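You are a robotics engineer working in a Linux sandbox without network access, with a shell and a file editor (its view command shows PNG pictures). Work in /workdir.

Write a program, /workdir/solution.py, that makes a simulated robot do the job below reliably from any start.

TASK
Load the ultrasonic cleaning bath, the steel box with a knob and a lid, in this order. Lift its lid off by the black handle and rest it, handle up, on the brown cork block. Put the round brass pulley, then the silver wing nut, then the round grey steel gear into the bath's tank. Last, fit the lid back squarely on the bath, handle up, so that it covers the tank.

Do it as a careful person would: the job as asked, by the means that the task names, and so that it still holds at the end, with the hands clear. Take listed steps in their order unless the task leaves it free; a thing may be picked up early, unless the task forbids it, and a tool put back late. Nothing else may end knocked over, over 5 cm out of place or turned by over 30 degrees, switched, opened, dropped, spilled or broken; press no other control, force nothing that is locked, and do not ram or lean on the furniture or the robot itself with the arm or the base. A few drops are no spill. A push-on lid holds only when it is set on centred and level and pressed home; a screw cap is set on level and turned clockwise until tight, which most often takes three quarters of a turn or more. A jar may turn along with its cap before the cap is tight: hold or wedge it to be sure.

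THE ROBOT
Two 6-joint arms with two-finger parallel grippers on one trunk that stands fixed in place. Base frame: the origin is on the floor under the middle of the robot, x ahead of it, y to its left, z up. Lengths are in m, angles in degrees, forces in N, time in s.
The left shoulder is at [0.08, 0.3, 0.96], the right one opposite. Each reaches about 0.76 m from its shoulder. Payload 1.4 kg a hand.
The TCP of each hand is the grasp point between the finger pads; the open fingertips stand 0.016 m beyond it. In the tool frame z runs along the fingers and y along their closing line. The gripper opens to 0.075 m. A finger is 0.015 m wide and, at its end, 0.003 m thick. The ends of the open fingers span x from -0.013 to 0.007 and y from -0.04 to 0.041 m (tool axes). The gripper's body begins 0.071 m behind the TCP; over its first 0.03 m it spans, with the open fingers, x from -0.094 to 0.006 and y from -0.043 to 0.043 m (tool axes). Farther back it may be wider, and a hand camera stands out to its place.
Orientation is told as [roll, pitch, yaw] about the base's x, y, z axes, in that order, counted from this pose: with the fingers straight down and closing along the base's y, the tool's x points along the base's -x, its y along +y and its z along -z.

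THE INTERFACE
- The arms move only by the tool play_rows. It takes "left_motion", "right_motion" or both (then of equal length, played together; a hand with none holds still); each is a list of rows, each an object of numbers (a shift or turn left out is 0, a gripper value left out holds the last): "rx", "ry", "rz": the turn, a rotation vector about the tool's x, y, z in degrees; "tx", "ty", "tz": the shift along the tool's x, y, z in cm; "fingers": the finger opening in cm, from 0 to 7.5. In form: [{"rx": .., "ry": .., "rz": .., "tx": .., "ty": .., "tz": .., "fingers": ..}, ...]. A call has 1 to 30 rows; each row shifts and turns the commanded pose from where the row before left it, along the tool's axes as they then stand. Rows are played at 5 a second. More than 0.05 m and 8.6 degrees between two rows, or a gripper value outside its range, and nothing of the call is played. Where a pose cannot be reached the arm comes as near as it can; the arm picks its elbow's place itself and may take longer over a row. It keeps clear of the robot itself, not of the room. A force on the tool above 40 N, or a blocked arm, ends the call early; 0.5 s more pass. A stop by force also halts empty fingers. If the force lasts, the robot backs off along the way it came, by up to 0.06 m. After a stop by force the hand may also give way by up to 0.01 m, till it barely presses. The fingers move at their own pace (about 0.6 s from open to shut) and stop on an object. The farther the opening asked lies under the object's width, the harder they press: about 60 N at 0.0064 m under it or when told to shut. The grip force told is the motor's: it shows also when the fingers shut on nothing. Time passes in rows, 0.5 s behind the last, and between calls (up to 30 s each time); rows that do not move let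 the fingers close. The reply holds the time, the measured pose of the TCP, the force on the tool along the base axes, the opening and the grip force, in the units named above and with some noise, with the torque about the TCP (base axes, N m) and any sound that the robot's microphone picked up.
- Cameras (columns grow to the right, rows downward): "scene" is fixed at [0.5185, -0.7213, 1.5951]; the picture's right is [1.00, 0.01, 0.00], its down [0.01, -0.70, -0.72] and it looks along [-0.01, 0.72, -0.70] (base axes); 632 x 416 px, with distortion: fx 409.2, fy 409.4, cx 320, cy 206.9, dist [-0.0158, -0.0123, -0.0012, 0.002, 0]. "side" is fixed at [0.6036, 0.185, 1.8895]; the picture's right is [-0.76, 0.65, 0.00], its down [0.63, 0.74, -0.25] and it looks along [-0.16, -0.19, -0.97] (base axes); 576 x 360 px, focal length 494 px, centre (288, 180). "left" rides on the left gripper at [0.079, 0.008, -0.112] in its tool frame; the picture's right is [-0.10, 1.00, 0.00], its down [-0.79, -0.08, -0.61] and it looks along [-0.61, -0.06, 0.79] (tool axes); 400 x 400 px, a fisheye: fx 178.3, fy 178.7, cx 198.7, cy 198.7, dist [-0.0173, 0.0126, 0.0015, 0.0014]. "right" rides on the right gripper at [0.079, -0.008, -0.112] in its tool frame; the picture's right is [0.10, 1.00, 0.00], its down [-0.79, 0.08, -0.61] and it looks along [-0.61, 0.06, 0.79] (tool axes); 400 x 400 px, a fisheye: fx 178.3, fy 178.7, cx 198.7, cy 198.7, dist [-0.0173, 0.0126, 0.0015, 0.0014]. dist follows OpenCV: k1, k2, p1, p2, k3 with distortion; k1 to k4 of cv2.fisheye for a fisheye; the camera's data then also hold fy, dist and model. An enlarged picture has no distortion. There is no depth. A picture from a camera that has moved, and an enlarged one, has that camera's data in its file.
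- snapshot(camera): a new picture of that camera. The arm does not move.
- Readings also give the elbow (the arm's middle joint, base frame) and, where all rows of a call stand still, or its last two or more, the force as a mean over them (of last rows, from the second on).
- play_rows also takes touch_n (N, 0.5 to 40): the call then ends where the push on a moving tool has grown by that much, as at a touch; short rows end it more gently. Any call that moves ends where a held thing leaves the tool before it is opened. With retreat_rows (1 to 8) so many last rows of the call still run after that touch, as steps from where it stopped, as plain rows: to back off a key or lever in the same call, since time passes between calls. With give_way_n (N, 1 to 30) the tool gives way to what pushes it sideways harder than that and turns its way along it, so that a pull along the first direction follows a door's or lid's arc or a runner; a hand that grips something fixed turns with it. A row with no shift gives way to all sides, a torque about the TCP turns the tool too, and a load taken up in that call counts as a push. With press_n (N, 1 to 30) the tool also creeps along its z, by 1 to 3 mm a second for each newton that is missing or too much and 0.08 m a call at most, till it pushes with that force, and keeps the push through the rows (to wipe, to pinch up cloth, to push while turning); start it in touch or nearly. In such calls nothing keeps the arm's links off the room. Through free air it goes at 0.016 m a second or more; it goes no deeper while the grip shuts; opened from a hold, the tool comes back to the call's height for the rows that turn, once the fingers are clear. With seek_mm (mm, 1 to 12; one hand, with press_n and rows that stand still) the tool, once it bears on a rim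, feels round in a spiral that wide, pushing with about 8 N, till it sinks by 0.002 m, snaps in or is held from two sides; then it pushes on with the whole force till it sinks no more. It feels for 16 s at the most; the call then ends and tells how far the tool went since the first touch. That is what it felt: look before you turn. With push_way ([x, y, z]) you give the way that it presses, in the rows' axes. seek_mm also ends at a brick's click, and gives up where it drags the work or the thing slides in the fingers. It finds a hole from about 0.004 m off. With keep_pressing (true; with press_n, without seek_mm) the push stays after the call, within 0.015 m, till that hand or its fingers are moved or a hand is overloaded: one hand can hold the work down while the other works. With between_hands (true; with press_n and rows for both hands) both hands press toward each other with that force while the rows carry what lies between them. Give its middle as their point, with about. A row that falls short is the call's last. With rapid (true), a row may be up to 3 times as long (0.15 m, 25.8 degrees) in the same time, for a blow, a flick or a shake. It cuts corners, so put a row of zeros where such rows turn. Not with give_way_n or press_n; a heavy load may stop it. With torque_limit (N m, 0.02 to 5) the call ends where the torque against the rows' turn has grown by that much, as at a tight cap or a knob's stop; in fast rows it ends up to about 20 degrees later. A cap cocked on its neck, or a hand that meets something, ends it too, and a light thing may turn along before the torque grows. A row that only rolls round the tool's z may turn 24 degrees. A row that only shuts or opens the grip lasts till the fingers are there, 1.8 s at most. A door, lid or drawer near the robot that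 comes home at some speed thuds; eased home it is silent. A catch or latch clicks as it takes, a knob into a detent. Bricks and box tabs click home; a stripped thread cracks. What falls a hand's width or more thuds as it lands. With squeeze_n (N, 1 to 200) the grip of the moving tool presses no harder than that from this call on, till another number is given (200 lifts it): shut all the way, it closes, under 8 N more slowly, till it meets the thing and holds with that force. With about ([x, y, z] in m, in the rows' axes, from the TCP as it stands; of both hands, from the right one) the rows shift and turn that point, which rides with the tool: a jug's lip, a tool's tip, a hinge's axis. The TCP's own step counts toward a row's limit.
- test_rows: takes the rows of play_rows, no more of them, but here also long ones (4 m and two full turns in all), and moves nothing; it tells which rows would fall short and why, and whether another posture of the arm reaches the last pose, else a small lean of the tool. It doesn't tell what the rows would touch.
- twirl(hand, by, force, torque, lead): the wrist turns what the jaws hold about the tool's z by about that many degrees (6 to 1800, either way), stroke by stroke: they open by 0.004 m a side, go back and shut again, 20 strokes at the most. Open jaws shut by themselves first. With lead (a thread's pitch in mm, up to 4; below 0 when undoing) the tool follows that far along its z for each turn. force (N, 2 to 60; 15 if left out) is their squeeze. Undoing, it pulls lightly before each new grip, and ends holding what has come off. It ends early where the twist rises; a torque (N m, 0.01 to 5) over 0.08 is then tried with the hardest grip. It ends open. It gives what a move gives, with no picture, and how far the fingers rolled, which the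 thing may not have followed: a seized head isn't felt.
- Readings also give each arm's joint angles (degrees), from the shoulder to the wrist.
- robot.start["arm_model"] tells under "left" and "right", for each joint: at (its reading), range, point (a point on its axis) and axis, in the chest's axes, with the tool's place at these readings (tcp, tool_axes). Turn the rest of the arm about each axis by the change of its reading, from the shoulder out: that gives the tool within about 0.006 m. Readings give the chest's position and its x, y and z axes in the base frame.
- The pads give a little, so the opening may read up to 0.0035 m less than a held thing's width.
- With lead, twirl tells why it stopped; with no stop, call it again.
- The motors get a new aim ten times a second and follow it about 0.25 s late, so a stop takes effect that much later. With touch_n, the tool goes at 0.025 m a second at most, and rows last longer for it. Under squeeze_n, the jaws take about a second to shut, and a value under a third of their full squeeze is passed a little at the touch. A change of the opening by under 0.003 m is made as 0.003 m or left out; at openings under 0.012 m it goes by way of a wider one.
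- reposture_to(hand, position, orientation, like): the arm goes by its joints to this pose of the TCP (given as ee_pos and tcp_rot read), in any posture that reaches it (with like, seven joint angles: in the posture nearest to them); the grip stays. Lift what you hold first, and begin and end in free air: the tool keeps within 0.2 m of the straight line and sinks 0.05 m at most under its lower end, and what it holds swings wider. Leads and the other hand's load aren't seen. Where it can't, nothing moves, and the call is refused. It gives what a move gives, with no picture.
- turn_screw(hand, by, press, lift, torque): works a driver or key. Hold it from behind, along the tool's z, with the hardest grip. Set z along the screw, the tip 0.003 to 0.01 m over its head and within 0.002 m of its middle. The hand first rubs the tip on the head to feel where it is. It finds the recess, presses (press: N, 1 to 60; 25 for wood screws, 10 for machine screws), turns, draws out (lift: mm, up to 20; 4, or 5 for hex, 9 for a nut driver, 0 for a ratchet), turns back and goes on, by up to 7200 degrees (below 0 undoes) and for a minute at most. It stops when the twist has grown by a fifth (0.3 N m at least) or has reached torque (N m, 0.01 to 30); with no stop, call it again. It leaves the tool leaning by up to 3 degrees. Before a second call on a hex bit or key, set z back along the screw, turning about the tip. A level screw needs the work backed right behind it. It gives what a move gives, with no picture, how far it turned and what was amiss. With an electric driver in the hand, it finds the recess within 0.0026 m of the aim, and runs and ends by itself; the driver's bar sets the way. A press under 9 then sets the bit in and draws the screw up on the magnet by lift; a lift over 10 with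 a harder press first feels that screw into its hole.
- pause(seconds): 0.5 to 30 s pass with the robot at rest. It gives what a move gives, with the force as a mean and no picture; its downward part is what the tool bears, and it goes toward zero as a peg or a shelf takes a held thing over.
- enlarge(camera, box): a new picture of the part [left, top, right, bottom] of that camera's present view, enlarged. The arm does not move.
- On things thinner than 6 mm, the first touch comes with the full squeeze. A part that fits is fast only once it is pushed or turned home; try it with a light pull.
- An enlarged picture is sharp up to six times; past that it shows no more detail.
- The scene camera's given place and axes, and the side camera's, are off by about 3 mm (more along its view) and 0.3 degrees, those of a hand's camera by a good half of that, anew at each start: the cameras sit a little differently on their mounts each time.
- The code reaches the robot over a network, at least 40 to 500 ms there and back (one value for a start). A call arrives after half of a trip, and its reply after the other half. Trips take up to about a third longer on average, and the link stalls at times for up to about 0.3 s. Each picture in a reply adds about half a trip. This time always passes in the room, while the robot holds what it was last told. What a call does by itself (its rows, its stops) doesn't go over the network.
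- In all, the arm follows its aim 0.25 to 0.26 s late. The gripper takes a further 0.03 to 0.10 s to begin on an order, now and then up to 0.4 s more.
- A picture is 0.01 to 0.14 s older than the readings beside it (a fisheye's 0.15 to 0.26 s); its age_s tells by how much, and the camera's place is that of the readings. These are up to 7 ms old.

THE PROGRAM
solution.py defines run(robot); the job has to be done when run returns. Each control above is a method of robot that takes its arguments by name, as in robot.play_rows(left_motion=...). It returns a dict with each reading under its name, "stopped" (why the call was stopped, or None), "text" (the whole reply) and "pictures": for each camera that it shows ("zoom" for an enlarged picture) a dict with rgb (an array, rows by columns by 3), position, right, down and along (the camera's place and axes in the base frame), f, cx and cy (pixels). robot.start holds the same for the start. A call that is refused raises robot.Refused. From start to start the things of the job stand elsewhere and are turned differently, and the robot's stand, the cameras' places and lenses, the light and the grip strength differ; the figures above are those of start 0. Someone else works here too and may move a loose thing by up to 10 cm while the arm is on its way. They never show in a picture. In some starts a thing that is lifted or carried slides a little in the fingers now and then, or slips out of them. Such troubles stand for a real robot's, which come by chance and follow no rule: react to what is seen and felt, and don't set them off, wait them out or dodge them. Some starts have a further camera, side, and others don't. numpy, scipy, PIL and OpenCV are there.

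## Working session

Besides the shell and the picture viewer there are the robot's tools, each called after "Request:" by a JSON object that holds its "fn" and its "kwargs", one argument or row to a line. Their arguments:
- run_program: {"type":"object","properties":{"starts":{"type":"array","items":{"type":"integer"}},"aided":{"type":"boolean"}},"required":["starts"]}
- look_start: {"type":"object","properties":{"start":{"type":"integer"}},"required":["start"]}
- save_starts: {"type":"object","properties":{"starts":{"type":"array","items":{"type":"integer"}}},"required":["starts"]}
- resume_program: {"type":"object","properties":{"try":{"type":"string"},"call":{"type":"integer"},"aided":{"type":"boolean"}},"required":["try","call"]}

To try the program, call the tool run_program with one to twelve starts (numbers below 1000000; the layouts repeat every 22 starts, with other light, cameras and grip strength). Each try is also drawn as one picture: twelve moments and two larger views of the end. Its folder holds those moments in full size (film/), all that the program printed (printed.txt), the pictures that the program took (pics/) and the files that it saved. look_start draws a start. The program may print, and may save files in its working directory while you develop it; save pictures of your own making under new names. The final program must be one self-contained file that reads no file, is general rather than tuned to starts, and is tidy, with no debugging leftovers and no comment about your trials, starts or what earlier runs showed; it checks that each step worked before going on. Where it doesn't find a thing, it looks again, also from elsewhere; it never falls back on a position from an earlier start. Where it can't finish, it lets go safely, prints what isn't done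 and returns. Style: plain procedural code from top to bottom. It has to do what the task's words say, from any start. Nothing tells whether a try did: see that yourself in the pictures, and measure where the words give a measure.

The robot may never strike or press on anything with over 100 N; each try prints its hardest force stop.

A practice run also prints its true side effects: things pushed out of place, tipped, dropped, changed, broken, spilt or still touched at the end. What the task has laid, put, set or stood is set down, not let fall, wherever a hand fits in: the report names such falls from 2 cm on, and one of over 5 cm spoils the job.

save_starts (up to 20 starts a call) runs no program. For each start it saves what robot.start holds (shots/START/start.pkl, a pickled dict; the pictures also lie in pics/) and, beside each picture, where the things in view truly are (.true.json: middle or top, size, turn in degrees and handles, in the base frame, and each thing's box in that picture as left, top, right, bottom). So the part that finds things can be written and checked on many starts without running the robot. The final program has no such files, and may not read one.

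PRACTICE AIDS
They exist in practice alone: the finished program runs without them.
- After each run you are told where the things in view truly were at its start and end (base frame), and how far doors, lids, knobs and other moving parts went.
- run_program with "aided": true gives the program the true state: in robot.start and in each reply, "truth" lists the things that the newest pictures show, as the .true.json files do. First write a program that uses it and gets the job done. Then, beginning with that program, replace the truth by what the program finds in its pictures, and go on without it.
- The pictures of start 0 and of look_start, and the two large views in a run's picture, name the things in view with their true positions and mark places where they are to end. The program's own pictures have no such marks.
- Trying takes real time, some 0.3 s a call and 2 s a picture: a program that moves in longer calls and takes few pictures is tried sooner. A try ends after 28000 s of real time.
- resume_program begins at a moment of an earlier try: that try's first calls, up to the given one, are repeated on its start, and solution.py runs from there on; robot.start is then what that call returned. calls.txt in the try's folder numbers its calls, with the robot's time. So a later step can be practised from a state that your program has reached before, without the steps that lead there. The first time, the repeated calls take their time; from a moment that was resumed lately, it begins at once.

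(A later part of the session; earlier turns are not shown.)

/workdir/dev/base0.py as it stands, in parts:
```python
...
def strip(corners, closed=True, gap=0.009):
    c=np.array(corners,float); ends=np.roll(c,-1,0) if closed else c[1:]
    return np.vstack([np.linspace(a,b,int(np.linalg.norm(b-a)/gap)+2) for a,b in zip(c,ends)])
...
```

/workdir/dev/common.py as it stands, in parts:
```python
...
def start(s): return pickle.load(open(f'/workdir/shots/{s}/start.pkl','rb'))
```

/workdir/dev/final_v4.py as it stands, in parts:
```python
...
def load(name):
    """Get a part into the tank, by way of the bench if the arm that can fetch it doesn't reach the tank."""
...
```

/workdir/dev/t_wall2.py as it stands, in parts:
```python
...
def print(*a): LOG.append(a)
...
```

Request:
{"fn": "run_program", "kwargs": {
  "starts": [278,264],
  "aided": true
}}

```text
start 278: the program ran to its end; ended at 660 s after 300 calls; force stops 0; side effects: none; picture: runs/037_start278/film.png
truly, at the start (base frame, m): bath lid middle [0.59, 0.01, 0.976], turned -90.0 degrees; sanding block middle [0.509, 0.331, 0.795], turned 47.0 degrees; brass pulley middle [0.69, -0.24, 0.79], turned 154.0 degrees; wing nut middle [0.478, -0.253, 0.79], turned 50.0 degrees; steel gear middle [0.576, -0.299, 0.789], turned -97.0 degrees; ultrasonic bath middle [0.602, 0.01, 0.87], turned -90.0 degrees; ultrasonic bath power button middle [0.512, -0.085, 0.806], slid to -0.0 (shut 0.0, open 0.002); ultrasonic bath timer knob middle [0.506, -0.024, 0.812], turned to 0.0 degrees (shut 0.0, open 270.0); large screwdriver middle [0.594, 0.593, 0.792], turned -112.0 degrees; bath plug middle [0.702, -0.144, 0.8], turned -85.0 degrees; t-handle key middle [0.645, 0.535, 0.784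], turned -35.0 degrees; digital scale tare button middle [0.759, -0.28, 0.799], slid to -0.0 (shut 0.0, open 0.002); bath cord middle [0.696, -0.095, 0.794]; sheet offcut middle [0.746, 0.455, 0.781], turned -90.0 degrees; small screwdriver middle [0.589, 0.656, 0.786], turned -128.0 degrees; aluminium bar middle [0.795, 0.289, 0.791], turned 87.0 degrees
truly, at the end (base frame, m): bath lid middle [0.593, 0.008, 0.976], turned -89.0 degrees; sanding block middle [0.509, 0.331, 0.795], turned 47.0 degrees; brass pulley middle [0.622, 0.08, 0.85], turned -134.0 degrees; steel gear middle [0.633, -0.069, 0.849], turned -16.0 degrees; ultrasonic bath middle [0.602, 0.01, 0.87], turned -90.0 degrees; feed handwheel middle [0.512, 0.73, 0.815], turned to 0.0 degrees (shut 0.0, open 360.0)
truly, parts that move: ultrasonic bath power button slides from 0 (shut) to 2 (open) mm: -0 at the start, -0 to -0 on the way, -0 at the end; ultrasonic bath timer knob turns from 0 (shut) to 270 (open) degrees: 0 at the start, 0 to 0 on the way, 0 at the end; digital scale tare button slides from 0 (shut) to 2 (open) mm: -0 at the start, -0 to -0 on the way, -0 at the end; feed handwheel turns from 0 (shut) to 360 (open) degrees: 0 at the start, 0 to 0 on the way, 0 at the end; tailstock handwheel turns from 0 (shut) to 360 (open) degrees: -0 at the start, -0 to -0 on the way, -0 at the end; drill lever turns from 0 (shut) to 72 (open) degrees: -0 at the start, -0 to -0 on the way, -0 at the end; drill switch turns from 0 (shut) to 24 (open) degrees: 0 at the start, 0 to 0 on the way, 0 at the end; motor shaft turns from 0 (shut) to 360 (open) degrees: -0 at the start, -0 to -0 on the way, -0 at the end
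Done.

start 264: the program ran to its end; ended at 710 s after 303 calls; force stops 0; side effects: none; picture: runs/037_start264/film.png
truly, at the start (base frame, m): bath lid middle [0.59, 0.01, 0.976], turned -90.0 degrees; sanding block middle [0.541, 0.22, 0.795], turned -99.0 degrees; brass pulley middle [0.63, -0.264, 0.79], turned 68.0 degrees; wing nut middle [0.533, -0.197, 0.79], turned -122.0 degrees; steel gear middle [0.606, -0.343, 0.789], turned -12.0 degrees; ultrasonic bath middle [0.602, 0.01, 0.87], turned -90.0 degrees; ultrasonic bath power button middle [0.512, -0.085, 0.806], slid to -0.0 (shut 0.0, open 0.002); ultrasonic bath timer knob middle [0.506, -0.024, 0.812], turned to 0.0 degrees (shut 0.0, open 270.0); large screwdriver middle [0.594, 0.593, 0.792], turned -112.0 degrees; bath plug middle [0.702, -0.144, 0.8], turned -85.0 degrees; t-handle key middle [0.645, 0.535, 0.784], turned -35.0 degrees; digital scale tare button middle [0.759, -0.28, 0.799], slid to -0.0 (shut 0.0, open 0.002); bath cord middle [0.696, -0.095, 0.794]; sheet offcut middle [0.746, 0.455, 0.781], turned -90.0 degrees; small screwdriver middle [0.589, 0.656, 0.786], turned -128.0 degrees; aluminium bar middle [0.795, 0.289, 0.791], turned 87.0 degrees
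truly, at the end (base frame, m): bath lid middle [0.594, 0.007, 0.976], turned -89.0 degrees; sanding block middle [0.541, 0.22, 0.795], turned -99.0 degrees; brass pulley middle [0.63, 0.094, 0.85], turned 156.0 degrees; wing nut middle [0.635, 0.032, 0.851], turned 116.0 degrees; steel gear middle [0.624, 0.091, 0.87], turned 67.0 degrees; ultrasonic bath middle [0.602, 0.01, 0.87], turned -90.0 degrees; feed handwheel middle [0.512, 0.73, 0.815], turned to 0.0 degrees (shut 0.0, open 360.0)
truly, parts that move: ultrasonic bath power button slides from 0 (shut) to 2 (open) mm: -0 at the start, -0 to -0 on the way, -0 at the end; ultrasonic bath timer knob turns from 0 (shut) to 270 (open) degrees: 0 at the start, 0 to 0 on the way, 0 at the end; digital scale tare button slides from 0 (shut) to 2 (open) mm: -0 at the start, -0 to -0 on the way, -0 at the end; feed handwheel turns from 0 (shut) to 360 (open) degrees: 0 at the start, 0 to 0 on the way, 0 at the end; tailstock handwheel turns from 0 (shut) to 360 (open) degrees: -0 at the start, -0 to -0 on the way, -0 at the end; drill lever turns from 0 (shut) to 72 (open) degrees: -0 at the start, -0 to -0 on the way, -0 at the end; drill switch turns from 0 (shut) to 24 (open) degrees: 0 at the start, 0 to 0 on the way, 0 at the end; drill quill slides from 0 (shut) to 36 (open) mm: -0 at the start, -0 to -0 on the way, -0 at the end
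Done.
```

```bash
cd /workdir && cp dev/final_v4.py solution.py; ls runs | tail -4; for d in runs/037_*; do echo $d; grep -c . $d/aim.txt; grep 'TEXT\|REFUSED' $d/aim.txt | cut -c1-300 | head -20; done
```

```text
035_start278
036_start278
037_start264
037_start278
runs/037_start264
229
[237] TEXT stopped in row 7 (left hand): the held thing left the tool; the commanded pose is now the measured one stopped in row 7 (left hand): the held thing left the tool; the commanded pose is now the measured one
runs/037_start278
231
```

```bash
cd /workdir && python3 - <<'E'
import re
for r in ('037_start278','037_start264'):
    print(r)
    prev=None
    for l in open(f'runs/{r}/aim.txt'):
        m=re.match(r'\[(\d+) ([\d.]+)\] (\w) n(\d+) aim \[(.*?)\] lead \[(.*?)\] dp \[(.*?)\] (.*)',l)
        if not m: print(l.strip()[:200]); continue
        dp=[float(x) for x in m[7].split()]
        n=sum(x*x for x in dp)**.5
        if n>14 or ('lower_into_tank' in m[8] and r.endswith('278') and int(m[1])>215): print(re.sub(' +',' ',l.strip())[:200])
E
```

```text
037_start278
[44 92.4] l n7 aim [ 20.9 46.6 41.5 48.8 51.5 -66.5] lead [ 0.1 -1.6 -1.1 -1.4 -0.6 -0.3] dp [ 3.9 -4.1 27.5] move_lid>carry_lid>settle>follow
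[45 94.1] l n5 aim [ 20.9 46.6 39.8 49.4 51.4 -66.4] lead [-0. -1.3 -1.7 -1.2 -0.9 -0.3] dp [ 4. -3.9 27.9] move_lid>carry_lid>settle>follow
[47 101.4] l n5 aim [-18.7 20.3 80.2 60.1 36.5 -99.1] lead [-0.3 -1.5 0.2 -1.1 -2.1 -0.4] dp [ 2.1 -2.4 14.7] move_lid>carry_lid>settle>follow
[51 111.3] l n8 aim [-18.4 35.3 107.2 20.5 38. -98.5] lead [ 0.1 1.7 0.2 -0.6 0.6 -0.3] dp [ -3.2 -0.2 -13.9] lid_onto_block>move_lid>carry_lid>touch_down
[91 219.6] r n7 aim [ 6. 55.6 56.9 22.2 93.8 5.7] lead [ 0. -1.3 -0.1 0.2 0.4 0.2] dp [ 2.1 -0.4 14.7] fetch>pick>settle>follow
[100 234.2] r n5 aim [ 6.6 62.5 61.7 11.4 93.6 6. ] lead [-0. 1.3 0.6 -0.5 -0. -0. ] dp [ -4.8 -1. -16.5] load>fetch>pick>touch_down
[103 240.6] r n10 aim [ 6.7 56.4 56.5 23. 93.5 6.1] lead [-0. -1.8 -0.8 0.5 -0.3 0.1] dp [ 4.7 1. 22.6] fetch>pick>go_straight>follow
[104 242.4] r n6 aim [ 6.6 55.1 55.9 23.2 93.4 6.1] lead [-0.1 -2.1 0.5 -0.8 -0.2 0.1] dp [ 4. 0.5 20.5] pick>go_straight>settle>follow
[105 252.7] r n29 aim [ 33.7 38.3 58.2 11.1 66.5 -55.2] lead [ 0.2 -1.1 -1. -0.6 -0.4 -0.6] dp [-1.8 2.4 23. ] lower_into_tank>carry_part>travel>follow
[116 273.2] r n4 aim [ 28.8 63.5 38.3 22.8 57.5 -35.7] lead [-0.3 -1.5 0.2 -0.8 -0.3 -0.5] dp [ 4. -0.9 17.7] load>lower_into_tank>settle>follow
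[124 288.2] r n8 aim [ 29.7 60.5 38.5 25.7 58.9 -36.8] lead [ 0. -1.8 0.9 -0.3 0.2 -0.5] dp [-0.2 -0.4 15.1] do_job>load>lower_into_tank>follow
[161 352.8] r n5 aim [ 8.6 40.4 95. 34. 84.4 -39.3] lead [-0. 1.4 1.3 -1.9 -0.1 -0. ] dp [ -3.9 -0.8 -14.1] load>fetch>pick>touch_down
[214 466.7] r n5 aim [ 0.2 57.8 63.3 42.3 89.6 -1. ] lead [-0.1 1.4 1.4 -2. 0.1 -0. ] dp [ -3.3 -1.4 -17.4] load>fetch>pick>touch_down
[217 473.3] r n9 aim [ 0.2 53. 55.7 54.1 89.7 -1. ] lead [-0.3 -1. -1.6 0.9 0.1 -0.2] dp [ 5.4 -2.8 15.7] fetch>pick>go_straight>follow
[218 475.0] r n5 aim [-0.1 52.3 54.6 54.7 89.8 -1.1] lead [-0.3 -1.1 -1.7 0.8 0.2 -0.2] dp [ 6.2 -4. 17. ] pick>go_straight>settle>follow
[220 487.1] r n35 aim [ 21.7 20. 91.1 -2.5 66.4 -79. ] lead [ 0. -1.1 -0.7 -0.7 -0.3 -0.6] dp [-0. 1. 19.5] lower_into_tank>carry_part>travel>follow
[223 493.2] r n21 aim [ 25.8 30.7 73.5 19.6 83.3 -70.5] lead [ 0. 0.8 -1.8 0.4 0.5 -0.2] dp [4.9 0.7 5.1] do_job>load>lower_into_tank>follow
[224 494.6] r n4 aim [ 25.8 31.6 72.9 20.3 83.7 -70.4] lead [ 0. 0.7 -1.5 -0. 0.6 -0.1] dp [5.1 0.8 4.8] load>lower_into_tank>settle>follow
[225 498.3] r n15 aim [ 27.4 44.7 53.7 38.2 91.8 -64.3] lead [-0. 1.2 -2.6 1.3 0.5 -0. ] dp [3.8 0.2 2.4] do_job>load>lower_into_tank>follow
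[226 500.9] r n10 aim [ 27.8 55.7 38.4 50. 94.9 -61.1] lead [-0. 0.8 -1.8 1.1 0.7 0.2] dp [ 1.6 -1.7 1.4] do_job>load>lower_into_tank>follow
[227 503.1] r n8 aim [ 27.9 61.1 33.9 52.6 96.3 -59.5] lead [-0.1 1.6 -2.9 1.7 0.7 0.1] dp [ 2.1 -1.7 -0.7] do_job>load>lower_into_tank>follow
[228 505.2] r n7 aim [ 27.9 62.7 36.5 49.4 96.5 -59.3] lead [-0.1 0.9 -2.5 0.8 0.3 0. ] dp [ 4.7 -0.1 5.2] do_job>load>lower_into_tank>follow
[229 507.0] r n6 aim [ 27.9 61.2 36.6 48.9 95.9 -59.3] lead [-0.1 -0.5 -1.4 0.4 0.1 -0.1] dp [ 3.9 0.2 13.2] load>lower_into_tank>settle>follow
[230 508.9] r n6 aim [ 27.9 61. 38.7 46.9 95.9 -59.3] lead [-0.1 -0.9 -0.9 0. 0.1 -0. ] dp [ 4.3 0.3 14.9] do_job>load>lower_into_tank>follow
[231 510.2] r n1 aim [ 27.9 61. 38.7 46.9 95.9 -59.3] lead [-0.2 -0.3 -1.9 1.1 0.1 -0.1] dp [ 3.5 -0.6 13. ] run>do_job>load>lower_into_tank>set_fingers
[232 512.2] r n7 aim [ 27.8 60. 33.3 52.9 95.7 -60.1] lead [-0.1 0.7 -2.7 1.6 0.1 -0.3] dp [ 1.8 -0.2 6.5] do_job>load>lower_into_tank>follow
[233 514.1] r n6 aim [ 27.9 61.8 33. 53.1 95.7 -60. ] lead [-0.1 2. -3.1 2.1 -0. -0. ] dp [ 0.8 -1.3 -4.9] load>lower_into_tank>settle>follow
[234 516.1] r n7 aim [ 27.7 55.6 38.3 50.5 94.4 -61.1] lead [-0.1 -0.1 -1.6 0.8 -0.1 -0.2] dp [ 2.2 -0.1 10.1] do_job>load>lower_into_tank>follow
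[235 517.5] r n4 aim [ 27.7 54.5 39.3 49.6 94.3 -61.2] lead [-0.2 -0.5 -1.3 0.9 -0.2 0. ] dp [ 1.1 -1. 11.8] load>lower_into_tank>settle>follow
[236 519.8] r n8 aim [ 26.9 43.4 53.9 39.1 91. -64.2] lead [-0.2 -0.2 -1.5 0.8 -0.2 -0.3] dp [ 2.4 -0.9 10.7] do_job>load>lower_into_tank>follow
[237 523.0] r n13 aim [ 25.6 30.7 73.1 20.8 83.1 -70.5] lead [-0.3 -0.7 -0.5 0.2 -0.1 -0.5] dp [ 1.3 -2.4 9.9] do_job>load>lower_into_tank>follow
[238 527.1] r n17 aim [ 21.5 20.4 91.9 -2.9 66.3 -79.1] lead [-0.3 -0.9 0. -0.1 -0.2 -0.3] dp [-0.6 -2.9 9. ] do_job>load>lower_into_tank>follow
[256 570.8] l n16 aim [-17.8 20.8 80.3 59.7 38.6 -96.1] lead [-0. -1.4 -0.9 -0.4 -0.6 -0.4] dp [ 3.4 -0.2 17.2] lid_onto_bath>move_lid>carry_lid>follow
[257 572.6] l n6 aim [-18.2 19.9 79.7 58.7 37.4 -97. ] lead [-0.3 -1.2 -1.3 -0.8 -1.8 -0.6] dp [ 5.9 -0.6 21. ] move_lid>carry_lid>settle>follow
[258 574.1] l n4 aim [-18.2 20. 79.3 58.6 36.7 -96.9] lead [-0.1 -0.8 -1.4 -0.7 -1.7 -0.1] dp [ 5.7 -1.3 18.3] move_lid>carry_lid>settle>follow
[259 579.7] l n25 aim [ 20.7 48.8 38. 50.9 50.3 -66. ] lead [ 0. 0.7 -2.7 -0.4 -0.8 -0.2] dp [ 5.4 -4.7 12.7] lid_onto_bath>move_lid>carry_lid>follow
[260 581.4] l n5 aim [ 20.7 49.3 36.8 50.9 50.8 -66.8] lead [ 0.1 -0. -1.4 -1.5 -0.5 -0.3] dp [ 5.6 -4.6 13.4] move_lid>carry_lid>settle>follow
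[261 583.0] l n5 aim [ 20.7 46. 46.4 43.5 51. -66.2] lead [ 0. -1.8 0.1 -2.4 -0.5 0.1] dp [ 4.5 -3.6 24.1] lid_onto_bath>move_lid>carry_lid>follow
[262 584.4] l n4 aim [ 20.7 45.2 47.3 42.9 51.1 -66.2] lead [ 0. -1.6 -0.9 -1.5 -0.5 -0.4] dp [ 4.6 -3.2 26.2] move_lid>carry_lid>settle>follow
[263 586.5] l n7 aim [ 20.6 44.7 50.3 40.5 51.1 -67. ] lead [ 0. -1.5 -0.6 -1.7 -0.7 -0.6] dp [ 4.6 -4. 24.4] lid_onto_bath>move_lid>carry_lid>follow
[265 591.6] l n5 aim [ 20.6 45.7 56.3 37.3 51.8 -66.4] lead [ 0.1 0.6 1.1 0.7 0.2 -0.2] dp [ -4.8 1.8 -15.5] lid_onto_bath>move_lid>carry_lid>touch_down
037_start264
[43 95.7] l n7 aim [ 21.4 45.7 41.3 48.7 52.9 -66.4] lead [ 0. -2.4 0.7 -2.3 -0.5 -0.2] dp [ 2.1 -2.6 25.7] move_lid>carry_lid>settle>follow
[44 97.3] l n4 aim [ 21.4 45. 42.3 48.2 52.8 -66.5] lead [ 0. -2.3 0.2 -2. -0.6 -0.3] dp [ 2.1 -2.7 27.2] move_lid>carry_lid>settle>follow
[45 98.8] l n4 aim [ 21.4 44.9 41.4 48.3 52.7 -66.5] lead [ 0. -1.8 -0.9 -1.5 -0.7 -0.4] dp [ 2.7 -3.6 28.8] move_lid>carry_lid>settle>follow
[52 119.3] l n9 aim [ 16.3 33.6 114.2 -13.9 118.7 -8.4] lead [-0. 1.4 0.5 -0.2 -0.6 0.2] dp [ -5.5 0.1 -14.6] lid_onto_block>move_lid>carry_lid>touch_down
[98 242.0] r n5 aim [ 4.7 59.3 62.1 29.6 96.5 17.3] lead [ 0.1 1.1 1.4 -2.2 -0. 0. ] dp [ -1.8 0.5 -15.4] load>fetch>pick>touch_down
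[101 248.5] r n9 aim [ 4.7 54.7 55.3 40.5 96.4 17.2] lead [ 0.1 -1.6 -0.3 -0. -0.1 0.1] dp [ 4.6 1.3 16.7] fetch>pick>go_straight>follow
[102 250.2] r n5 aim [ 4.7 53.6 55.2 40.1 96.4 17.2] lead [ 0.1 -1.5 0.3 -0.6 -0.1 0.1] dp [ 3.7 1.3 13.9] pick>go_straight>settle>follow
[104 262.1] r n33 aim [ 34.3 40.3 58.6 5.7 77.1 -39.1] lead [ 0.3 -1. -0.4 -1.2 -0.3 -0.6] dp [-1.4 3.2 19.1] lower_into_tank>carry_part>travel>follow
[115 284.7] r n6 aim [ 29. 67. 37.1 23.9 57.8 -33.9] lead [ 0.1 -1.3 -0.1 -0.2 0.4 -0.2] dp [ 2.7 0.9 15. ] load>lower_into_tank>settle>follow
[116 286.2] r n4 aim [ 29. 66.7 37.6 22.6 58. -33.8] lead [ 0.1 -1. -0.5 -0.7 0.4 -0. ] dp [ 4.6 2.5 16.6] load>lower_into_tank>settle>follow
[144 347.7] r n5 aim [ 6.7 40.5 101. 9.2 64.8 -36.7] lead [ 0.1 2. 0.7 -2.4 0.4 -0.2] dp [ -0.7 -0.2 -16.1] load>fetch>pick>touch_down
[190 454.9] r n5 aim [-4.8 58.8 62.1 35.5 91.3 6.9] lead [-0.1 1.5 0.8 -2. -0.2 -0.1] dp [ -0.3 -0.6 -15.8] load>fetch>pick>touch_down
[193 461.3] r n9 aim [-4.8 54.2 55.1 46.8 91.4 7. ] lead [-0.2 -1.2 -1.4 0.9 -0.2 -0.1] dp [ 5.2 -1.5 17.3] fetch>pick>go_straight>follow
[194 463.0] r n5 aim [-4.9 53.3 54.2 47.3 91.3 6.9] lead [-0.1 -1.3 -1. 0.2 0.1 -0. ] dp [ 5.6 -1.5 16.8] pick>go_straight>settle>follow
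[203 489.0] r n5 aim [ 28.6 61.6 36.2 25.6 56.7 -31.8] lead [-0. -0.9 -1.9 0.1 -0.3 -0.4] dp [ 3.8 2.3 23.6] load>lower_into_tank>settle>follow
[208 498.6] r n6 aim [ 28.5 64.7 34.7 25.8 55.8 -32.8] lead [-0. -1.2 -0.7 -0.5 -0. -0.1] dp [ 3.9 1.8 20.8] load>lower_into_tank>settle>follow
[213 508.5] r n7 aim [ 29.1 62.4 34.1 27.6 57.5 -31.2] lead [ 0.2 -1.2 -0.2 0.2 0.4 0.3] dp [-0.7 1.7 14.1] do_job>load>lower_into_tank>follow
[215 512.4] r n8 aim [ 29.3 56.1 40.1 22. 60.5 -29.6] lead [ 0.3 -1.2 -0.4 0.1 0.7 0.4] dp [-0.6 1.4 15.2] do_job>load>lower_into_tank>follow
[216 515.2] r n10 aim [ 30.2 48.8 48.8 11.2 66.7 -28.2] lead [ 0.3 -1.2 0.2 -0.7 0.4 0.2] dp [-2. 2.2 13.8] do_job>load>lower_into_tank>follow
[237] TEXT stopped in row 7 (left hand): the held thing left the tool; the commanded pose is now the measured one stopped in row 7 (left hand): the held thing left the tool; the commanded pose is now 
[254 607.1] l n16 aim [ 10.8 12.8 94.9 24.3 116.4 -11.2] lead [ 0.4 -1.2 -1.3 -0.9 1.2 -0.5] dp [ 5.6 -0.9 20.9] lid_onto_bath>move_lid>carry_lid>follow
[255 609.0] l n6 aim [ 11. 12.1 94. 23. 117.4 -11.5] lead [ 0.3 -1.4 -0.9 -2.3 1.4 -0.2] dp [ 7.4 -0.3 23.8] move_lid>carry_lid>settle>follow
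[256 610.8] l n5 aim [ 10.9 11.9 94.6 22.1 117.6 -11. ] lead [ 0.1 -1.2 -0.4 -2.2 1.1 0.1] dp [ 5.6 0.6 18.5] move_lid>carry_lid>settle>follow
[258 619.8] l n38 aim [ 21.4 47.9 39.1 48.6 53.6 -66.6] lead [ 0.2 0.1 -1.5 -1.2 -1. -0.4] dp [ 4.1 -6.4 13.5] lid_onto_bath>move_lid>carry_lid>follow
[259 621.6] l n5 aim [ 21.4 48.3 38.4 49.2 52. -66.7] lead [ 0.1 0.4 -2.2 -0.8 -1.2 -0.4] dp [ 4.3 -6.6 13.7] move_lid>carry_lid>settle>follow
[260 623.3] l n5 aim [ 21.4 45.9 46.1 43.2 51.7 -66.7] lead [ 0. -1.3 -0.5 -1.1 -0.9 -0.5] dp [ 1.9 -3.7 20.6] lid_onto_bath>move_lid>carry_lid>follow
[261 624.8] l n4 aim [ 21.3 45.2 47.2 43.2 52.2 -66.8] lead [-0.1 -1.5 -0.2 -0.8 -0.4 -0.3] dp [ 1.6 -0.8 19.5] move_lid>carry_lid>settle>follow
[265 633.4] l n5 aim [ 21.1 44.4 58.3 34.5 52.6 -66.1] lead [ 0.1 0.6 1. 0.8 0.9 -0.3] dp [ -3.5 3.2 -15.1] lid_onto_bath>move_lid>carry_lid>touch_down
```

```bash
cd /workdir && cat > solution.py <<'E'
def run(robot):
    print(robot.start.get('stopped'))
    print('\n'.join(l for l in robot.start['text'].split('\n') if not l.startswith(('left', 'chest'))))
E
```

```text
(no output)
```

Request:
{"fn": "resume_program", "kwargs": {
  "try": "032_start278",
  "call": 257
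}}

```text
start 278: the program ran to its end; ended at 565 s after 0 calls; force stops 0; side effects: none; picture: runs/038_start278/film.png
truly, at the start (base frame, m): bath lid middle [0.59, 0.01, 0.976], turned -90.0 degrees; sanding block middle [0.509, 0.331, 0.795], turned 47.0 degrees; brass pulley middle [0.69, -0.24, 0.79], turned 154.0 degrees; wing nut middle [0.478, -0.253, 0.79], turned 50.0 degrees; steel gear middle [0.576, -0.299, 0.789], turned -97.0 degrees; ultrasonic bath middle [0.602, 0.01, 0.87], turned -90.0 degrees; ultrasonic bath power button middle [0.512, -0.085, 0.806], slid to -0.0 (shut 0.0, open 0.002); ultrasonic bath timer knob middle [0.506, -0.024, 0.812], turned to 0.0 degrees (shut 0.0, open 270.0); large screwdriver middle [0.594, 0.593, 0.792], turned -112.0 degrees; bath plug middle [0.702, -0.144, 0.8], turned -85.0 degrees; t-handle key middle [0.645, 0.535, 0.784], turned -35.0 degrees; digital scale tare button middle [0.759, -0.28, 0.799], slid to -0.0 (shut 0.0, open 0.002); bath cord middle [0.696, -0.095, 0.794]; sheet offcut middle [0.746, 0.455, 0.781], turned -90.0 degrees; small screwdriver middle [0.589, 0.656, 0.786], turned -128.0 degrees; aluminium bar middle [0.795, 0.289, 0.791], turned 87.0 degrees
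truly, at the end (base frame, m): bath lid middle [0.512, 0.334, 0.826], turned -75.0 degrees; sanding block middle [0.509, 0.331, 0.795], turned 47.0 degrees; brass pulley middle [0.62, 0.087, 0.85], turned -126.0 degrees; bath top [0.602, 0.01, 0.84], turned -90.0 degrees; wing nut middle [0.636, 0.029, 0.85], turned -86.0 degrees; steel gear middle [0.648, 0.103, 0.859], turned -44.0 degrees; ultrasonic bath middle [0.602, 0.01, 0.87], turned -90.0 degrees; emery stick middle [0.741, 0.045, 0.785], turned 85.0 degrees; bath cord middle [0.696, -0.095, 0.794]; hand file middle [0.788, 0.036, 0.791], turned 94.0 degrees; centre punch middle [0.834, 0.115, 0.783], turned -79.0 degrees; table clamp screw middle [0.857, 0.05, 0.816], turned to 0.0 degrees (shut 0.0, open 360.0); bath plug middle [0.702, -0.144, 0.8], turned -85.0 degrees; brass bar middle [0.795, 0.246, 0.791], turned 86.0 degrees; bar tray middle [0.795, 0.247, 0.785], turned -90.0 degrees; aluminium bar middle [0.795, 0.289, 0.791], turned 87.0 degrees
truly, parts that move: ultrasonic bath power button slides from 0 (shut) to 2 (open) mm: -0 at the start, -0 to -0 on the way, -0 at the end; ultrasonic bath timer knob turns from 0 (shut) to 270 (open) degrees: 0 at the start, 0 to 0 on the way, 0 at the end; digital scale tare button slides from 0 (shut) to 2 (open) mm: -0 at the start, -0 to -0 on the way, -0 at the end; table clamp screw turns from 0 (shut) to 360 (open) degrees: 0 at the start, 0 to 0 on the way, 0 at the end
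None
time_s: 565.0
right_ee_pos: [0.6181, 0.0872, 0.9007]
right_tcp_rot: [-25.9, -58.5, 93.9]
right_contact_force: [-2.7, -1.4, 0.7]
right_mean force: [-0.88, -0.26, 0.07]
right_moment: [0.02, -0.02, 0.0]
right_gripper_width: 0.0448
right_grasp_force: 0.1
right_joint angles: [29.4, 61.9, 0.0, 48.2, 12.8, 59.7, -33.1]
right_elbow: [0.2799, -0.1761, 1.0841]
right hand out of reach, approached as far as the arm can: row 1 (row 1: the arm can't take that pose from this posture; short by 0.0 m and 4.0 degrees)
right joints allow a turn about the tool's z of: [150.0, -80.0]
```

Request:
{"fn": "resume_program", "kwargs": {
  "try": "032_start278",
  "call": 259
}}

```text
start 278: the program ran to its end; ended at 570 s after 0 calls; force stops 0; side effects: none; picture: runs/039_start278/film.png
truly, at the start (base frame, m): bath lid middle [0.59, 0.01, 0.976], turned -90.0 degrees; sanding block middle [0.509, 0.331, 0.795], turned 47.0 degrees; brass pulley middle [0.69, -0.24, 0.79], turned 154.0 degrees; wing nut middle [0.478, -0.253, 0.79], turned 50.0 degrees; steel gear middle [0.576, -0.299, 0.789], turned -97.0 degrees; ultrasonic bath middle [0.602, 0.01, 0.87], turned -90.0 degrees; ultrasonic bath power button middle [0.512, -0.085, 0.806], slid to -0.0 (shut 0.0, open 0.002); ultrasonic bath timer knob middle [0.506, -0.024, 0.812], turned to 0.0 degrees (shut 0.0, open 270.0); large screwdriver middle [0.594, 0.593, 0.792], turned -112.0 degrees; bath plug middle [0.702, -0.144, 0.8], turned -85.0 degrees; t-handle key middle [0.645, 0.535, 0.784], turned -35.0 degrees; digital scale tare button middle [0.759, -0.28, 0.799], slid to -0.0 (shut 0.0, open 0.002); bath cord middle [0.696, -0.095, 0.794]; sheet offcut middle [0.746, 0.455, 0.781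], turned -90.0 degrees; small screwdriver middle [0.589, 0.656, 0.786], turned -128.0 degrees; aluminium bar middle [0.795, 0.289, 0.791], turned 87.0 degrees
truly, at the end (base frame, m): bath lid middle [0.512, 0.334, 0.826], turned -75.0 degrees; sanding block middle [0.509, 0.331, 0.795], turned 47.0 degrees; brass pulley middle [0.62, 0.087, 0.85], turned -125.0 degrees; bath top [0.602, 0.01, 0.84], turned -90.0 degrees; wing nut middle [0.636, 0.029, 0.85], turned -86.0 degrees; steel gear middle [0.647, 0.104, 0.859], turned -43.0 degrees; ultrasonic bath middle [0.602, 0.01, 0.87], turned -90.0 degrees; emery stick middle [0.741, 0.045, 0.785], turned 85.0 degrees; bath cord middle [0.696, -0.095, 0.794]; hand file middle [0.788, 0.036, 0.791], turned 94.0 degrees; centre punch middle [0.834, 0.115, 0.783], turned -79.0 degrees; bath plug middle [0.702, -0.144, 0.8], turned -85.0 degrees; table clamp screw middle [0.857, 0.05, 0.816], turned to 0.0 degrees (shut 0.0, open 360.0); brass bar middle [0.795, 0.246, 0.791], turned 86.0 degrees; bar tray middle [0.795, 0.247, 0.785], turned -90.0 degrees; aluminium blank middle [0.845, -0.075, 0.786], turned -76.0 degrees
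truly, parts that move: ultrasonic bath power button slides from 0 (shut) to 2 (open) mm: -0 at the start, -0 to -0 on the way, -0 at the end; ultrasonic bath timer knob turns from 0 (shut) to 270 (open) degrees: 0 at the start, 0 to 0 on the way, 0 at the end; digital scale tare button slides from 0 (shut) to 2 (open) mm: -0 at the start, -0 to -0 on the way, -0 at the end; table clamp screw turns from 0 (shut) to 360 (open) degrees: 0 at the start, 0 to 0 on the way, 0 at the end
None
time_s: 570.2
right_ee_pos: [0.6113, 0.0829, 0.9006]
right_tcp_rot: [-25.7, -58.0, 93.8]
right_contact_force: [-7.1, -4.3, -0.2]
right_moment: [0.02, -0.02, 0.02]
right_gripper_width: 0.0448
right_grasp_force: 0.1
right_joint angles: [29.4, 59.4, 0.0, 52.7, 11.4, 59.9, -33.5]
right_elbow: [0.2751, -0.178, 1.0941]
right joints allow a turn about the tool's z of: [150.0, -80.0]
```

```bash
cd /workdir && cp dev/final_v4.py solution.py
```

```text
(no output)
```

```bash
cd /workdir && cat > solution.py <<'E'
import numpy as np
from scipy.spatial.transform import Rotation
def brief(r): return ' | '.join(l for l in r['text'].split('\n') if not l.startswith(('left', 'chest','right_con','right_mom','right_gr','right_elb','right joints allow','right_mean')))
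def run(robot):
    print(brief(robot.start))
    print('zero', robot.test_rows(right_motion=[{'tx':0.0}])['text'][:300])
    print('fingers', robot.test_rows(right_motion=[{'fingers':4.48}])['text'][:300])
    for k in ('tx','ty','tz','rx','ry','rz'):
        for s in (1,-1):
            step=0.4 if k[0]=='t' else 1.0
            t=robot.test_rows(right_motion=[{k:s*step}]*10)['text']
            print(k,s,t[:230].replace('\n',' | '))
    R=Rotation.from_euler('xyz',robot.start['right_tcp_rot'],degrees=True).as_matrix()@np.diag([-1,1,-1.])
    d=R.T@np.array([-0.4,-0.3,1.0])
    for i in range(3):
        r=robot.play_rows(right_motion=[dict(tx=d[0],ty=d[1],tz=d[2])]*3+[{'tx':0.0}]*2); print(brief(r))
E
```

```text
(no output)
```

Request:
{"fn": "resume_program", "kwargs": {
  "try": "032_start278",
  "call": 256
}}

```text
start 278: the program ran to its end; ended at 570 s after 17 calls; force stops 0; side effects: bath is still touched; greasy gear is still touched; picture: runs/040_start278/film.png
truly, at the start (base frame, m): bath lid middle [0.59, 0.01, 0.976], turned -90.0 degrees; sanding block middle [0.509, 0.331, 0.795], turned 47.0 degrees; brass pulley middle [0.69, -0.24, 0.79], turned 154.0 degrees; wing nut middle [0.478, -0.253, 0.79], turned 50.0 degrees; steel gear middle [0.576, -0.299, 0.789], turned -97.0 degrees; ultrasonic bath middle [0.602, 0.01, 0.87], turned -90.0 degrees; ultrasonic bath power button middle [0.512, -0.085, 0.806], slid to -0.0 (shut 0.0, open 0.002); ultrasonic bath timer knob middle [0.506, -0.024, 0.812], turned to 0.0 degrees (shut 0.0, open 270.0); large screwdriver middle [0.594, 0.593, 0.792], turned -112.0 degrees; bath plug middle [0.702, -0.144, 0.8], turned -85.0 degrees; t-handle key middle [0.645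, 0.535, 0.784], turned -35.0 degrees; digital scale tare button middle [0.759, -0.28, 0.799], slid to -0.0 (shut 0.0, open 0.002); bath cord middle [0.696, -0.095, 0.794]; sheet offcut middle [0.746, 0.455, 0.781], turned -90.0 degrees; small screwdriver middle [0.589, 0.656, 0.786], turned -128.0 degrees; aluminium bar middle [0.795, 0.289, 0.791], turned 87.0 degrees
truly, at the end (base frame, m): bath lid middle [0.512, 0.334, 0.826], turned -75.0 degrees; sanding block middle [0.509, 0.331, 0.795], turned 47.0 degrees; brass pulley middle [0.617, 0.088, 0.853], turned -125.0 degrees; bath top [0.599, 0.01, 0.842], turned -90.0 degrees; wing nut middle [0.633, 0.029, 0.853], turned -85.0 degrees; steel gear middle [0.602, 0.069, 0.891], turned -17.0 degrees; ultrasonic bath middle [0.598, 0.01, 0.872], turned -90.0 degrees; emery stick middle [0.741, 0.045, 0.785], turned 85.0 degrees; bath cord middle [0.695, -0.095, 0.796]; hand file middle [0.788, 0.036, 0.791], turned 94.0 degrees; bath plug middle [0.699, -0.144, 0.801], turned -83.0 degrees; centre punch middle [0.834, 0.115, 0.783], turned -79.0 degrees; table clamp screw middle [0.857, 0.05, 0.816], turned to 0.0 degrees (shut 0.0, open 360.0); brass bar middle [0.795, 0.246, 0.791], turned 86.0 degrees; bar tray middle [0.795, 0.247, 0.785], turned -90.0 degrees; aluminium blank middle [0.845, -0.075, 0.786], turned -76.0 degrees
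truly, parts that move: ultrasonic bath power button slides from 0 (shut) to 2 (open) mm: -0 at the start, -0 to -0 on the way, -0 at the end; ultrasonic bath timer knob turns from 0 (shut) to 270 (open) degrees: 0 at the start, 0 to 0 on the way, 0 at the end; digital scale tare button slides from 0 (shut) to 2 (open) mm: -0 at the start, -0 to -0 on the way, -0 at the end; table clamp screw turns from 0 (shut) to 360 (open) degrees: 0 at the start, 0 to 0 on the way, 0 at the end
time_s: 563.4 | right_ee_pos: [0.6179, 0.0868, 0.8989] | right_tcp_rot: [-25.4, -58.4, 93.5] | right_joint angles: [29.4, 62.1, 0.0, 48.0, 13.1, 59.7, -33.1]
zero every row is in reach
fingers every row is in reach
tx 1 every row is in reach
tx -1 every row is in reach
ty 1 every row is in reach
ty -1 right hand would fall short: row 10 (row 10: the arm is stretched; short by 0.004 m and 0.0 degrees; no clear posture reaches the last pose from here; it does with the tool turned by [10.0, -9.0, -7.0] degrees about the base axes)
tz 1 every row is in reach
tz -1 every row is in reach
rx 1 every row is in reach
rx -1 every row is in reach
ry 1 every row is in reach
ry -1 every row is in reach
rz 1 every row is in reach
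rz -1 every row is in reach
time_s: 566.9 | right_ee_pos: [0.6003, 0.0744, 0.891] | right_tcp_rot: [-18.8, -56.2, 87.4] | right_joint angles: [29.3, 58.3, 0.0, 54.2, 14.8, 60.2, -33.0]
time_s: 568.5 | right_ee_pos: [0.6005, 0.067, 0.8995] | right_tcp_rot: [-19.8, -55.8, 86.8] | right_joint angles: [29.0, 56.1, 0.0, 56.6, 14.3, 61.4, -32.7]
time_s: 570.3 | right_ee_pos: [0.5929, 0.0654, 0.9147] | right_tcp_rot: [-20.1, -56.4, 87.7] | right_joint angles: [29.0, 52.9, 0.0, 59.4, 14.2, 60.7, -32.8]
```

```bash
cd /workdir && cp dev/final_v4.py solution.py; python3 - <<'E'
import pickle,numpy as np
s=pickle.load(open('shots/0/start.pkl','rb'))
for j in s['arm_model']['right']['joints'] if 'joints' in s['arm_model']['right'] else s['arm_model']['right']: print(j)
E
```

```text
at
range
point
axis
slides
tcp
tool_axes
```

```bash
cd /workdir && grep -l REACH runs/*/dev.txt | wc -l; ls runs/*/dev.txt | wc -l; grep REACH runs/*/dev.txt | cut -c1-330 | tail -30; grep -h drift runs/02[0-8]*/dev.txt | sed 's/array//g; s/  */ /g' | cut -c1-160 | tail -30
```

```text
1
55
runs/013_start3/dev.txt:[22 53] REACH every row is in reach 
[275 646] cpu 51 drift [([ 0.3, -0.5, 0.8, -0.4, 0.7, 0.9]), ([-0.2, -0.3, 0.7, -0.7, -0.5, -0.2])]
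[265 566] cpu 51 drift [([-0.4, -0.7, 0.8, 0.1, -0.4, -0.4]), ([ 0. , 0. , -0.3, -0.1, 0.2, -0.2])]
[254 536] cpu 50 drift [([-0.2, 0.2, 0. , -0.3, 0.2, 0.2]), ([-0.5, -0.9, 0.5, 0.5, 0.2, -0.1])]
[328 758] cpu 55 drift [([-0.5, 0.6, -0.5, 0.7, -0.2, -0.2]), ([ 0.4, -0.4, 0.3, 0. , 0.2, 0.4])]
[288 641] cpu 48 drift [([-0.3, -0.3, 0. , 0.5, 0.4, 0.1]), ([-0.3, -0.3, -0. , 0.5, -0.1, -0.4])]
[325 647] cpu 53 drift [([-0.1, -0.2, 0.3, 0.1, 0.3, 0.5]), ([-0.1, 0.1, 0.1, -0.3, -0. , -0.2])]
[262 574] cpu 49 drift [([-0.4, -0.6, 0.7, -0. , 0. , 0.2]), ([ 0.3, -0.1, -0.3, -0.2, 0.2, 0.5])]
[272 617] cpu 52 drift [([-0.3, 0. , -0.5, 0.6, 0.4, 0.2]), ([ 0.1, 0.4, -0.7, 0.2, 0.1, 0. ])]
[305 752] cpu 54 drift [([-0.5, -0.5, 0. , 0.7, 0.1, -0.1]), ([-0.1, -0.2, -0.3, 0.2, 0.1, -0.1])]
[281 596] cpu 56 drift [([-0.4, -0.6, 0.1, 0.6, 0.4, 0.4]), ([-0.4, 0.2, -0.4, 0.1, -0.3, -0.3])]
[293 734] cpu 58 drift [([ 0. , -0.5, -0. , 0.8, 0.3, 0.3]), ([-0.4, -0.3, -0.4, 0.6, -0.1, 0.3])]
[337 720] cpu 70 drift [([-0.6, -0.3, 0.2, -0.3, 0.3, -0.8]), ([-0.3, -0.3, -0.3, 0.4, 0. , -0.4])]
[245 541] cpu 55 drift [([ 0.3, -0.6, 0.5, -0.4, 0.6, 0.4]), ([-0.4, 0.1, -0.5, 0. , -0.1, -0.3])]
[247 506] cpu 56 drift [([-0.6, -0.2, 0.3, -0.4, -0. , -0.1]), ([ 0.2, -0.4, 0.1, 0.4, 0.2, 0.5])]
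[298 614] cpu 61 drift [([ 0.6, 0.2, 0. , -0.6, 0.6, 0.4]), ([ 0. , 0.2, 0. , -0.5, 0. , -0.2])]
```

```bash
cd /workdir && cat > solution.py <<'E'
import numpy as np
def brief(r): return ' | '.join(l for l in r['text'].split('\n') if not l.startswith(('left', 'chest','right_mom','right_gr','right_elb','right joints allow','right_con')))
def run(robot):
    print(brief(robot.start))
    for i in range(3):
        r=robot.play_rows(right_motion=[{'tx':0.0}]*3); print('zero',brief(r))
    r=robot.play_rows(right_motion=[{'fingers':4.48}]); print('open',brief(r)); print([k for k in r])
    for i in range(3):
        r=robot.play_rows(right_motion=[{'tx':0.0}]*3); print('zero',brief(r))
E
```

```text
(no output)
```

Request:
{"fn": "resume_program", "kwargs": {
  "try": "032_start278",
  "call": 256
}}

```text
start 278: the program ran to its end; ended at 572 s after 7 calls; force stops 0; side effects: none; picture: runs/041_start278/film.png
truly, at the start (base frame, m): bath lid middle [0.59, 0.01, 0.976], turned -90.0 degrees; sanding block middle [0.509, 0.331, 0.795], turned 47.0 degrees; brass pulley middle [0.69, -0.24, 0.79], turned 154.0 degrees; wing nut middle [0.478, -0.253, 0.79], turned 50.0 degrees; steel gear middle [0.576, -0.299, 0.789], turned -97.0 degrees; ultrasonic bath middle [0.602, 0.01, 0.87], turned -90.0 degrees; ultrasonic bath power button middle [0.512, -0.085, 0.806], slid to -0.0 (shut 0.0, open 0.002); ultrasonic bath timer knob middle [0.506, -0.024, 0.812], turned to 0.0 degrees (shut 0.0, open 270.0); large screwdriver middle [0.594, 0.593, 0.792], turned -112.0 degrees; bath plug middle [0.702, -0.144, 0.8], turned -85.0 degrees; t-handle key middle [0.645, 0.535, 0.784], turned -35.0 degrees; digital scale tare button middle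 [0.759, -0.28, 0.799], slid to -0.0 (shut 0.0, open 0.002); bath cord middle [0.696, -0.095, 0.794]; sheet offcut middle [0.746, 0.455, 0.781], turned -90.0 degrees; small screwdriver middle [0.589, 0.656, 0.786], turned -128.0 degrees; aluminium bar middle [0.795, 0.289, 0.791], turned 87.0 degrees
truly, at the end (base frame, m): bath lid middle [0.512, 0.334, 0.826], turned -75.0 degrees; sanding block middle [0.509, 0.331, 0.795], turned 47.0 degrees; brass pulley middle [0.619, 0.086, 0.85], turned -126.0 degrees; bath top [0.602, 0.01, 0.84], turned -90.0 degrees; wing nut middle [0.636, 0.029, 0.85], turned -86.0 degrees; steel gear middle [0.643, 0.102, 0.859], turned -43.0 degrees; ultrasonic bath middle [0.602, 0.01, 0.87], turned -90.0 degrees; emery stick middle [0.741, 0.045, 0.785], turned 85.0 degrees; bath cord middle [0.696, -0.095, 0.794]; hand file middle [0.788, 0.036, 0.791], turned 94.0 degrees; centre punch middle [0.834, 0.115, 0.783], turned -79.0 degrees; table clamp screw middle [0.857, 0.05, 0.816], turned to 0.0 degrees (shut 0.0, open 360.0); bath plug middle [0.702, -0.144, 0.8], turned -85.0 degrees; brass bar middle [0.795, 0.246, 0.791], turned 86.0 degrees; bar tray middle [0.795, 0.247, 0.785], turned -90.0 degrees; aluminium bar middle [0.795, 0.289, 0.791], turned 87.0 degrees
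truly, parts that move: ultrasonic bath power button slides from 0 (shut) to 2 (open) mm: -0 at the start, -0 to -0 on the way, -0 at the end; ultrasonic bath timer knob turns from 0 (shut) to 270 (open) degrees: 0 at the start, 0 to 0 on the way, 0 at the end; digital scale tare button slides from 0 (shut) to 2 (open) mm: -0 at the start, -0 to -0 on the way, -0 at the end; table clamp screw turns from 0 (shut) to 360 (open) degrees: 0 at the start, 0 to 0 on the way, 0 at the end
time_s: 563.4 | right_ee_pos: [0.6179, 0.0868, 0.8989] | right_tcp_rot: [-25.4, -58.4, 93.5] | right_joint angles: [29.4, 62.1, 0.0, 48.0, 13.1, 59.7, -33.1]
zero time_s: 564.6 | right_ee_pos: [0.618, 0.0868, 0.899] | right_tcp_rot: [-25.5, -58.4, 93.5] | right_mean force: [2.68, 1.48, 3.33] | right_joint angles: [29.4, 62.1, 0.0, 48.0, 13.1, 59.7, -33.1]
zero time_s: 565.9 | right_ee_pos: [0.618, 0.0868, 0.899] | right_tcp_rot: [-25.5, -58.4, 93.5] | right_mean force: [3.01, 1.63, 3.18] | right_joint angles: [29.4, 62.1, 0.0, 48.0, 13.0, 59.7, -33.1]
zero time_s: 567.1 | right_ee_pos: [0.618, 0.0868, 0.899] | right_tcp_rot: [-25.5, -58.4, 93.5] | right_mean force: [2.61, 1.44, 3.23] | right_joint angles: [29.4, 62.1, 0.0, 48.0, 13.0, 59.7, -33.1]
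open time_s: 568.5 | right_ee_pos: [0.6187, 0.0875, 0.901] | right_tcp_rot: [-26.2, -58.6, 94.2] | right_mean force: [0.4, 0.09, 0.15] | right_joint angles: [29.4, 62.0, 0.0, 48.0, 12.8, 59.7, -33.1] | right hand out of reach, approached as far as the arm can: row 1 (row 1: the arm can't take that pose from this posture; short by 0.0 m and 4.0 degrees)
['stopped', 'text', 'time_s', 'left_ee_pos', 'left_tcp_rot', 'left_contact_force', 'left_mean force', 'left_moment', 'left_gripper_width', 'left_grasp_force', 'left_joint angles', 'left_elbow', 'right_ee_pos', 'right_tcp_rot', 'right_contact_force', 'right_mean force', 'right_moment', 'right_gripper_width', 'right_grasp_force', 'right_joint angles', 'right_elbow', 'right hand out of reach, approached as far as the arm can', "right joints allow a turn about the tool's z of", 'chest position', 'chest axes', 'pictures']
zero time_s: 569.8 | right_ee_pos: [0.6188, 0.0874, 0.9013] | right_tcp_rot: [-26.2, -58.6, 94.2] | right_mean force: [0.16, 0.35, 0.3] | right_joint angles: [29.4, 61.9, 0.0, 48.0, 12.8, 59.7, -33.1]
zero time_s: 571.0 | right_ee_pos: [0.6188, 0.0874, 0.9013] | right_tcp_rot: [-26.2, -58.6, 94.2] | right_mean force: [0.26, 0.33, 0.16] | right_joint angles: [29.4, 61.9, 0.0, 48.0, 12.8, 59.7, -33.1]
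zero time_s: 572.2 | right_ee_pos: [0.6188, 0.0874, 0.9013] | right_tcp_rot: [-26.2, -58.6, 94.2] | right_mean force: [0.05, 0.32, 0.13] | right_joint angles: [29.4, 61.9, 0.0, 48.0, 12.8, 59.7, -33.1]
```

```bash
cd /workdir && cp dev/final_v4.py solution.py
```

```text
(no output)
```

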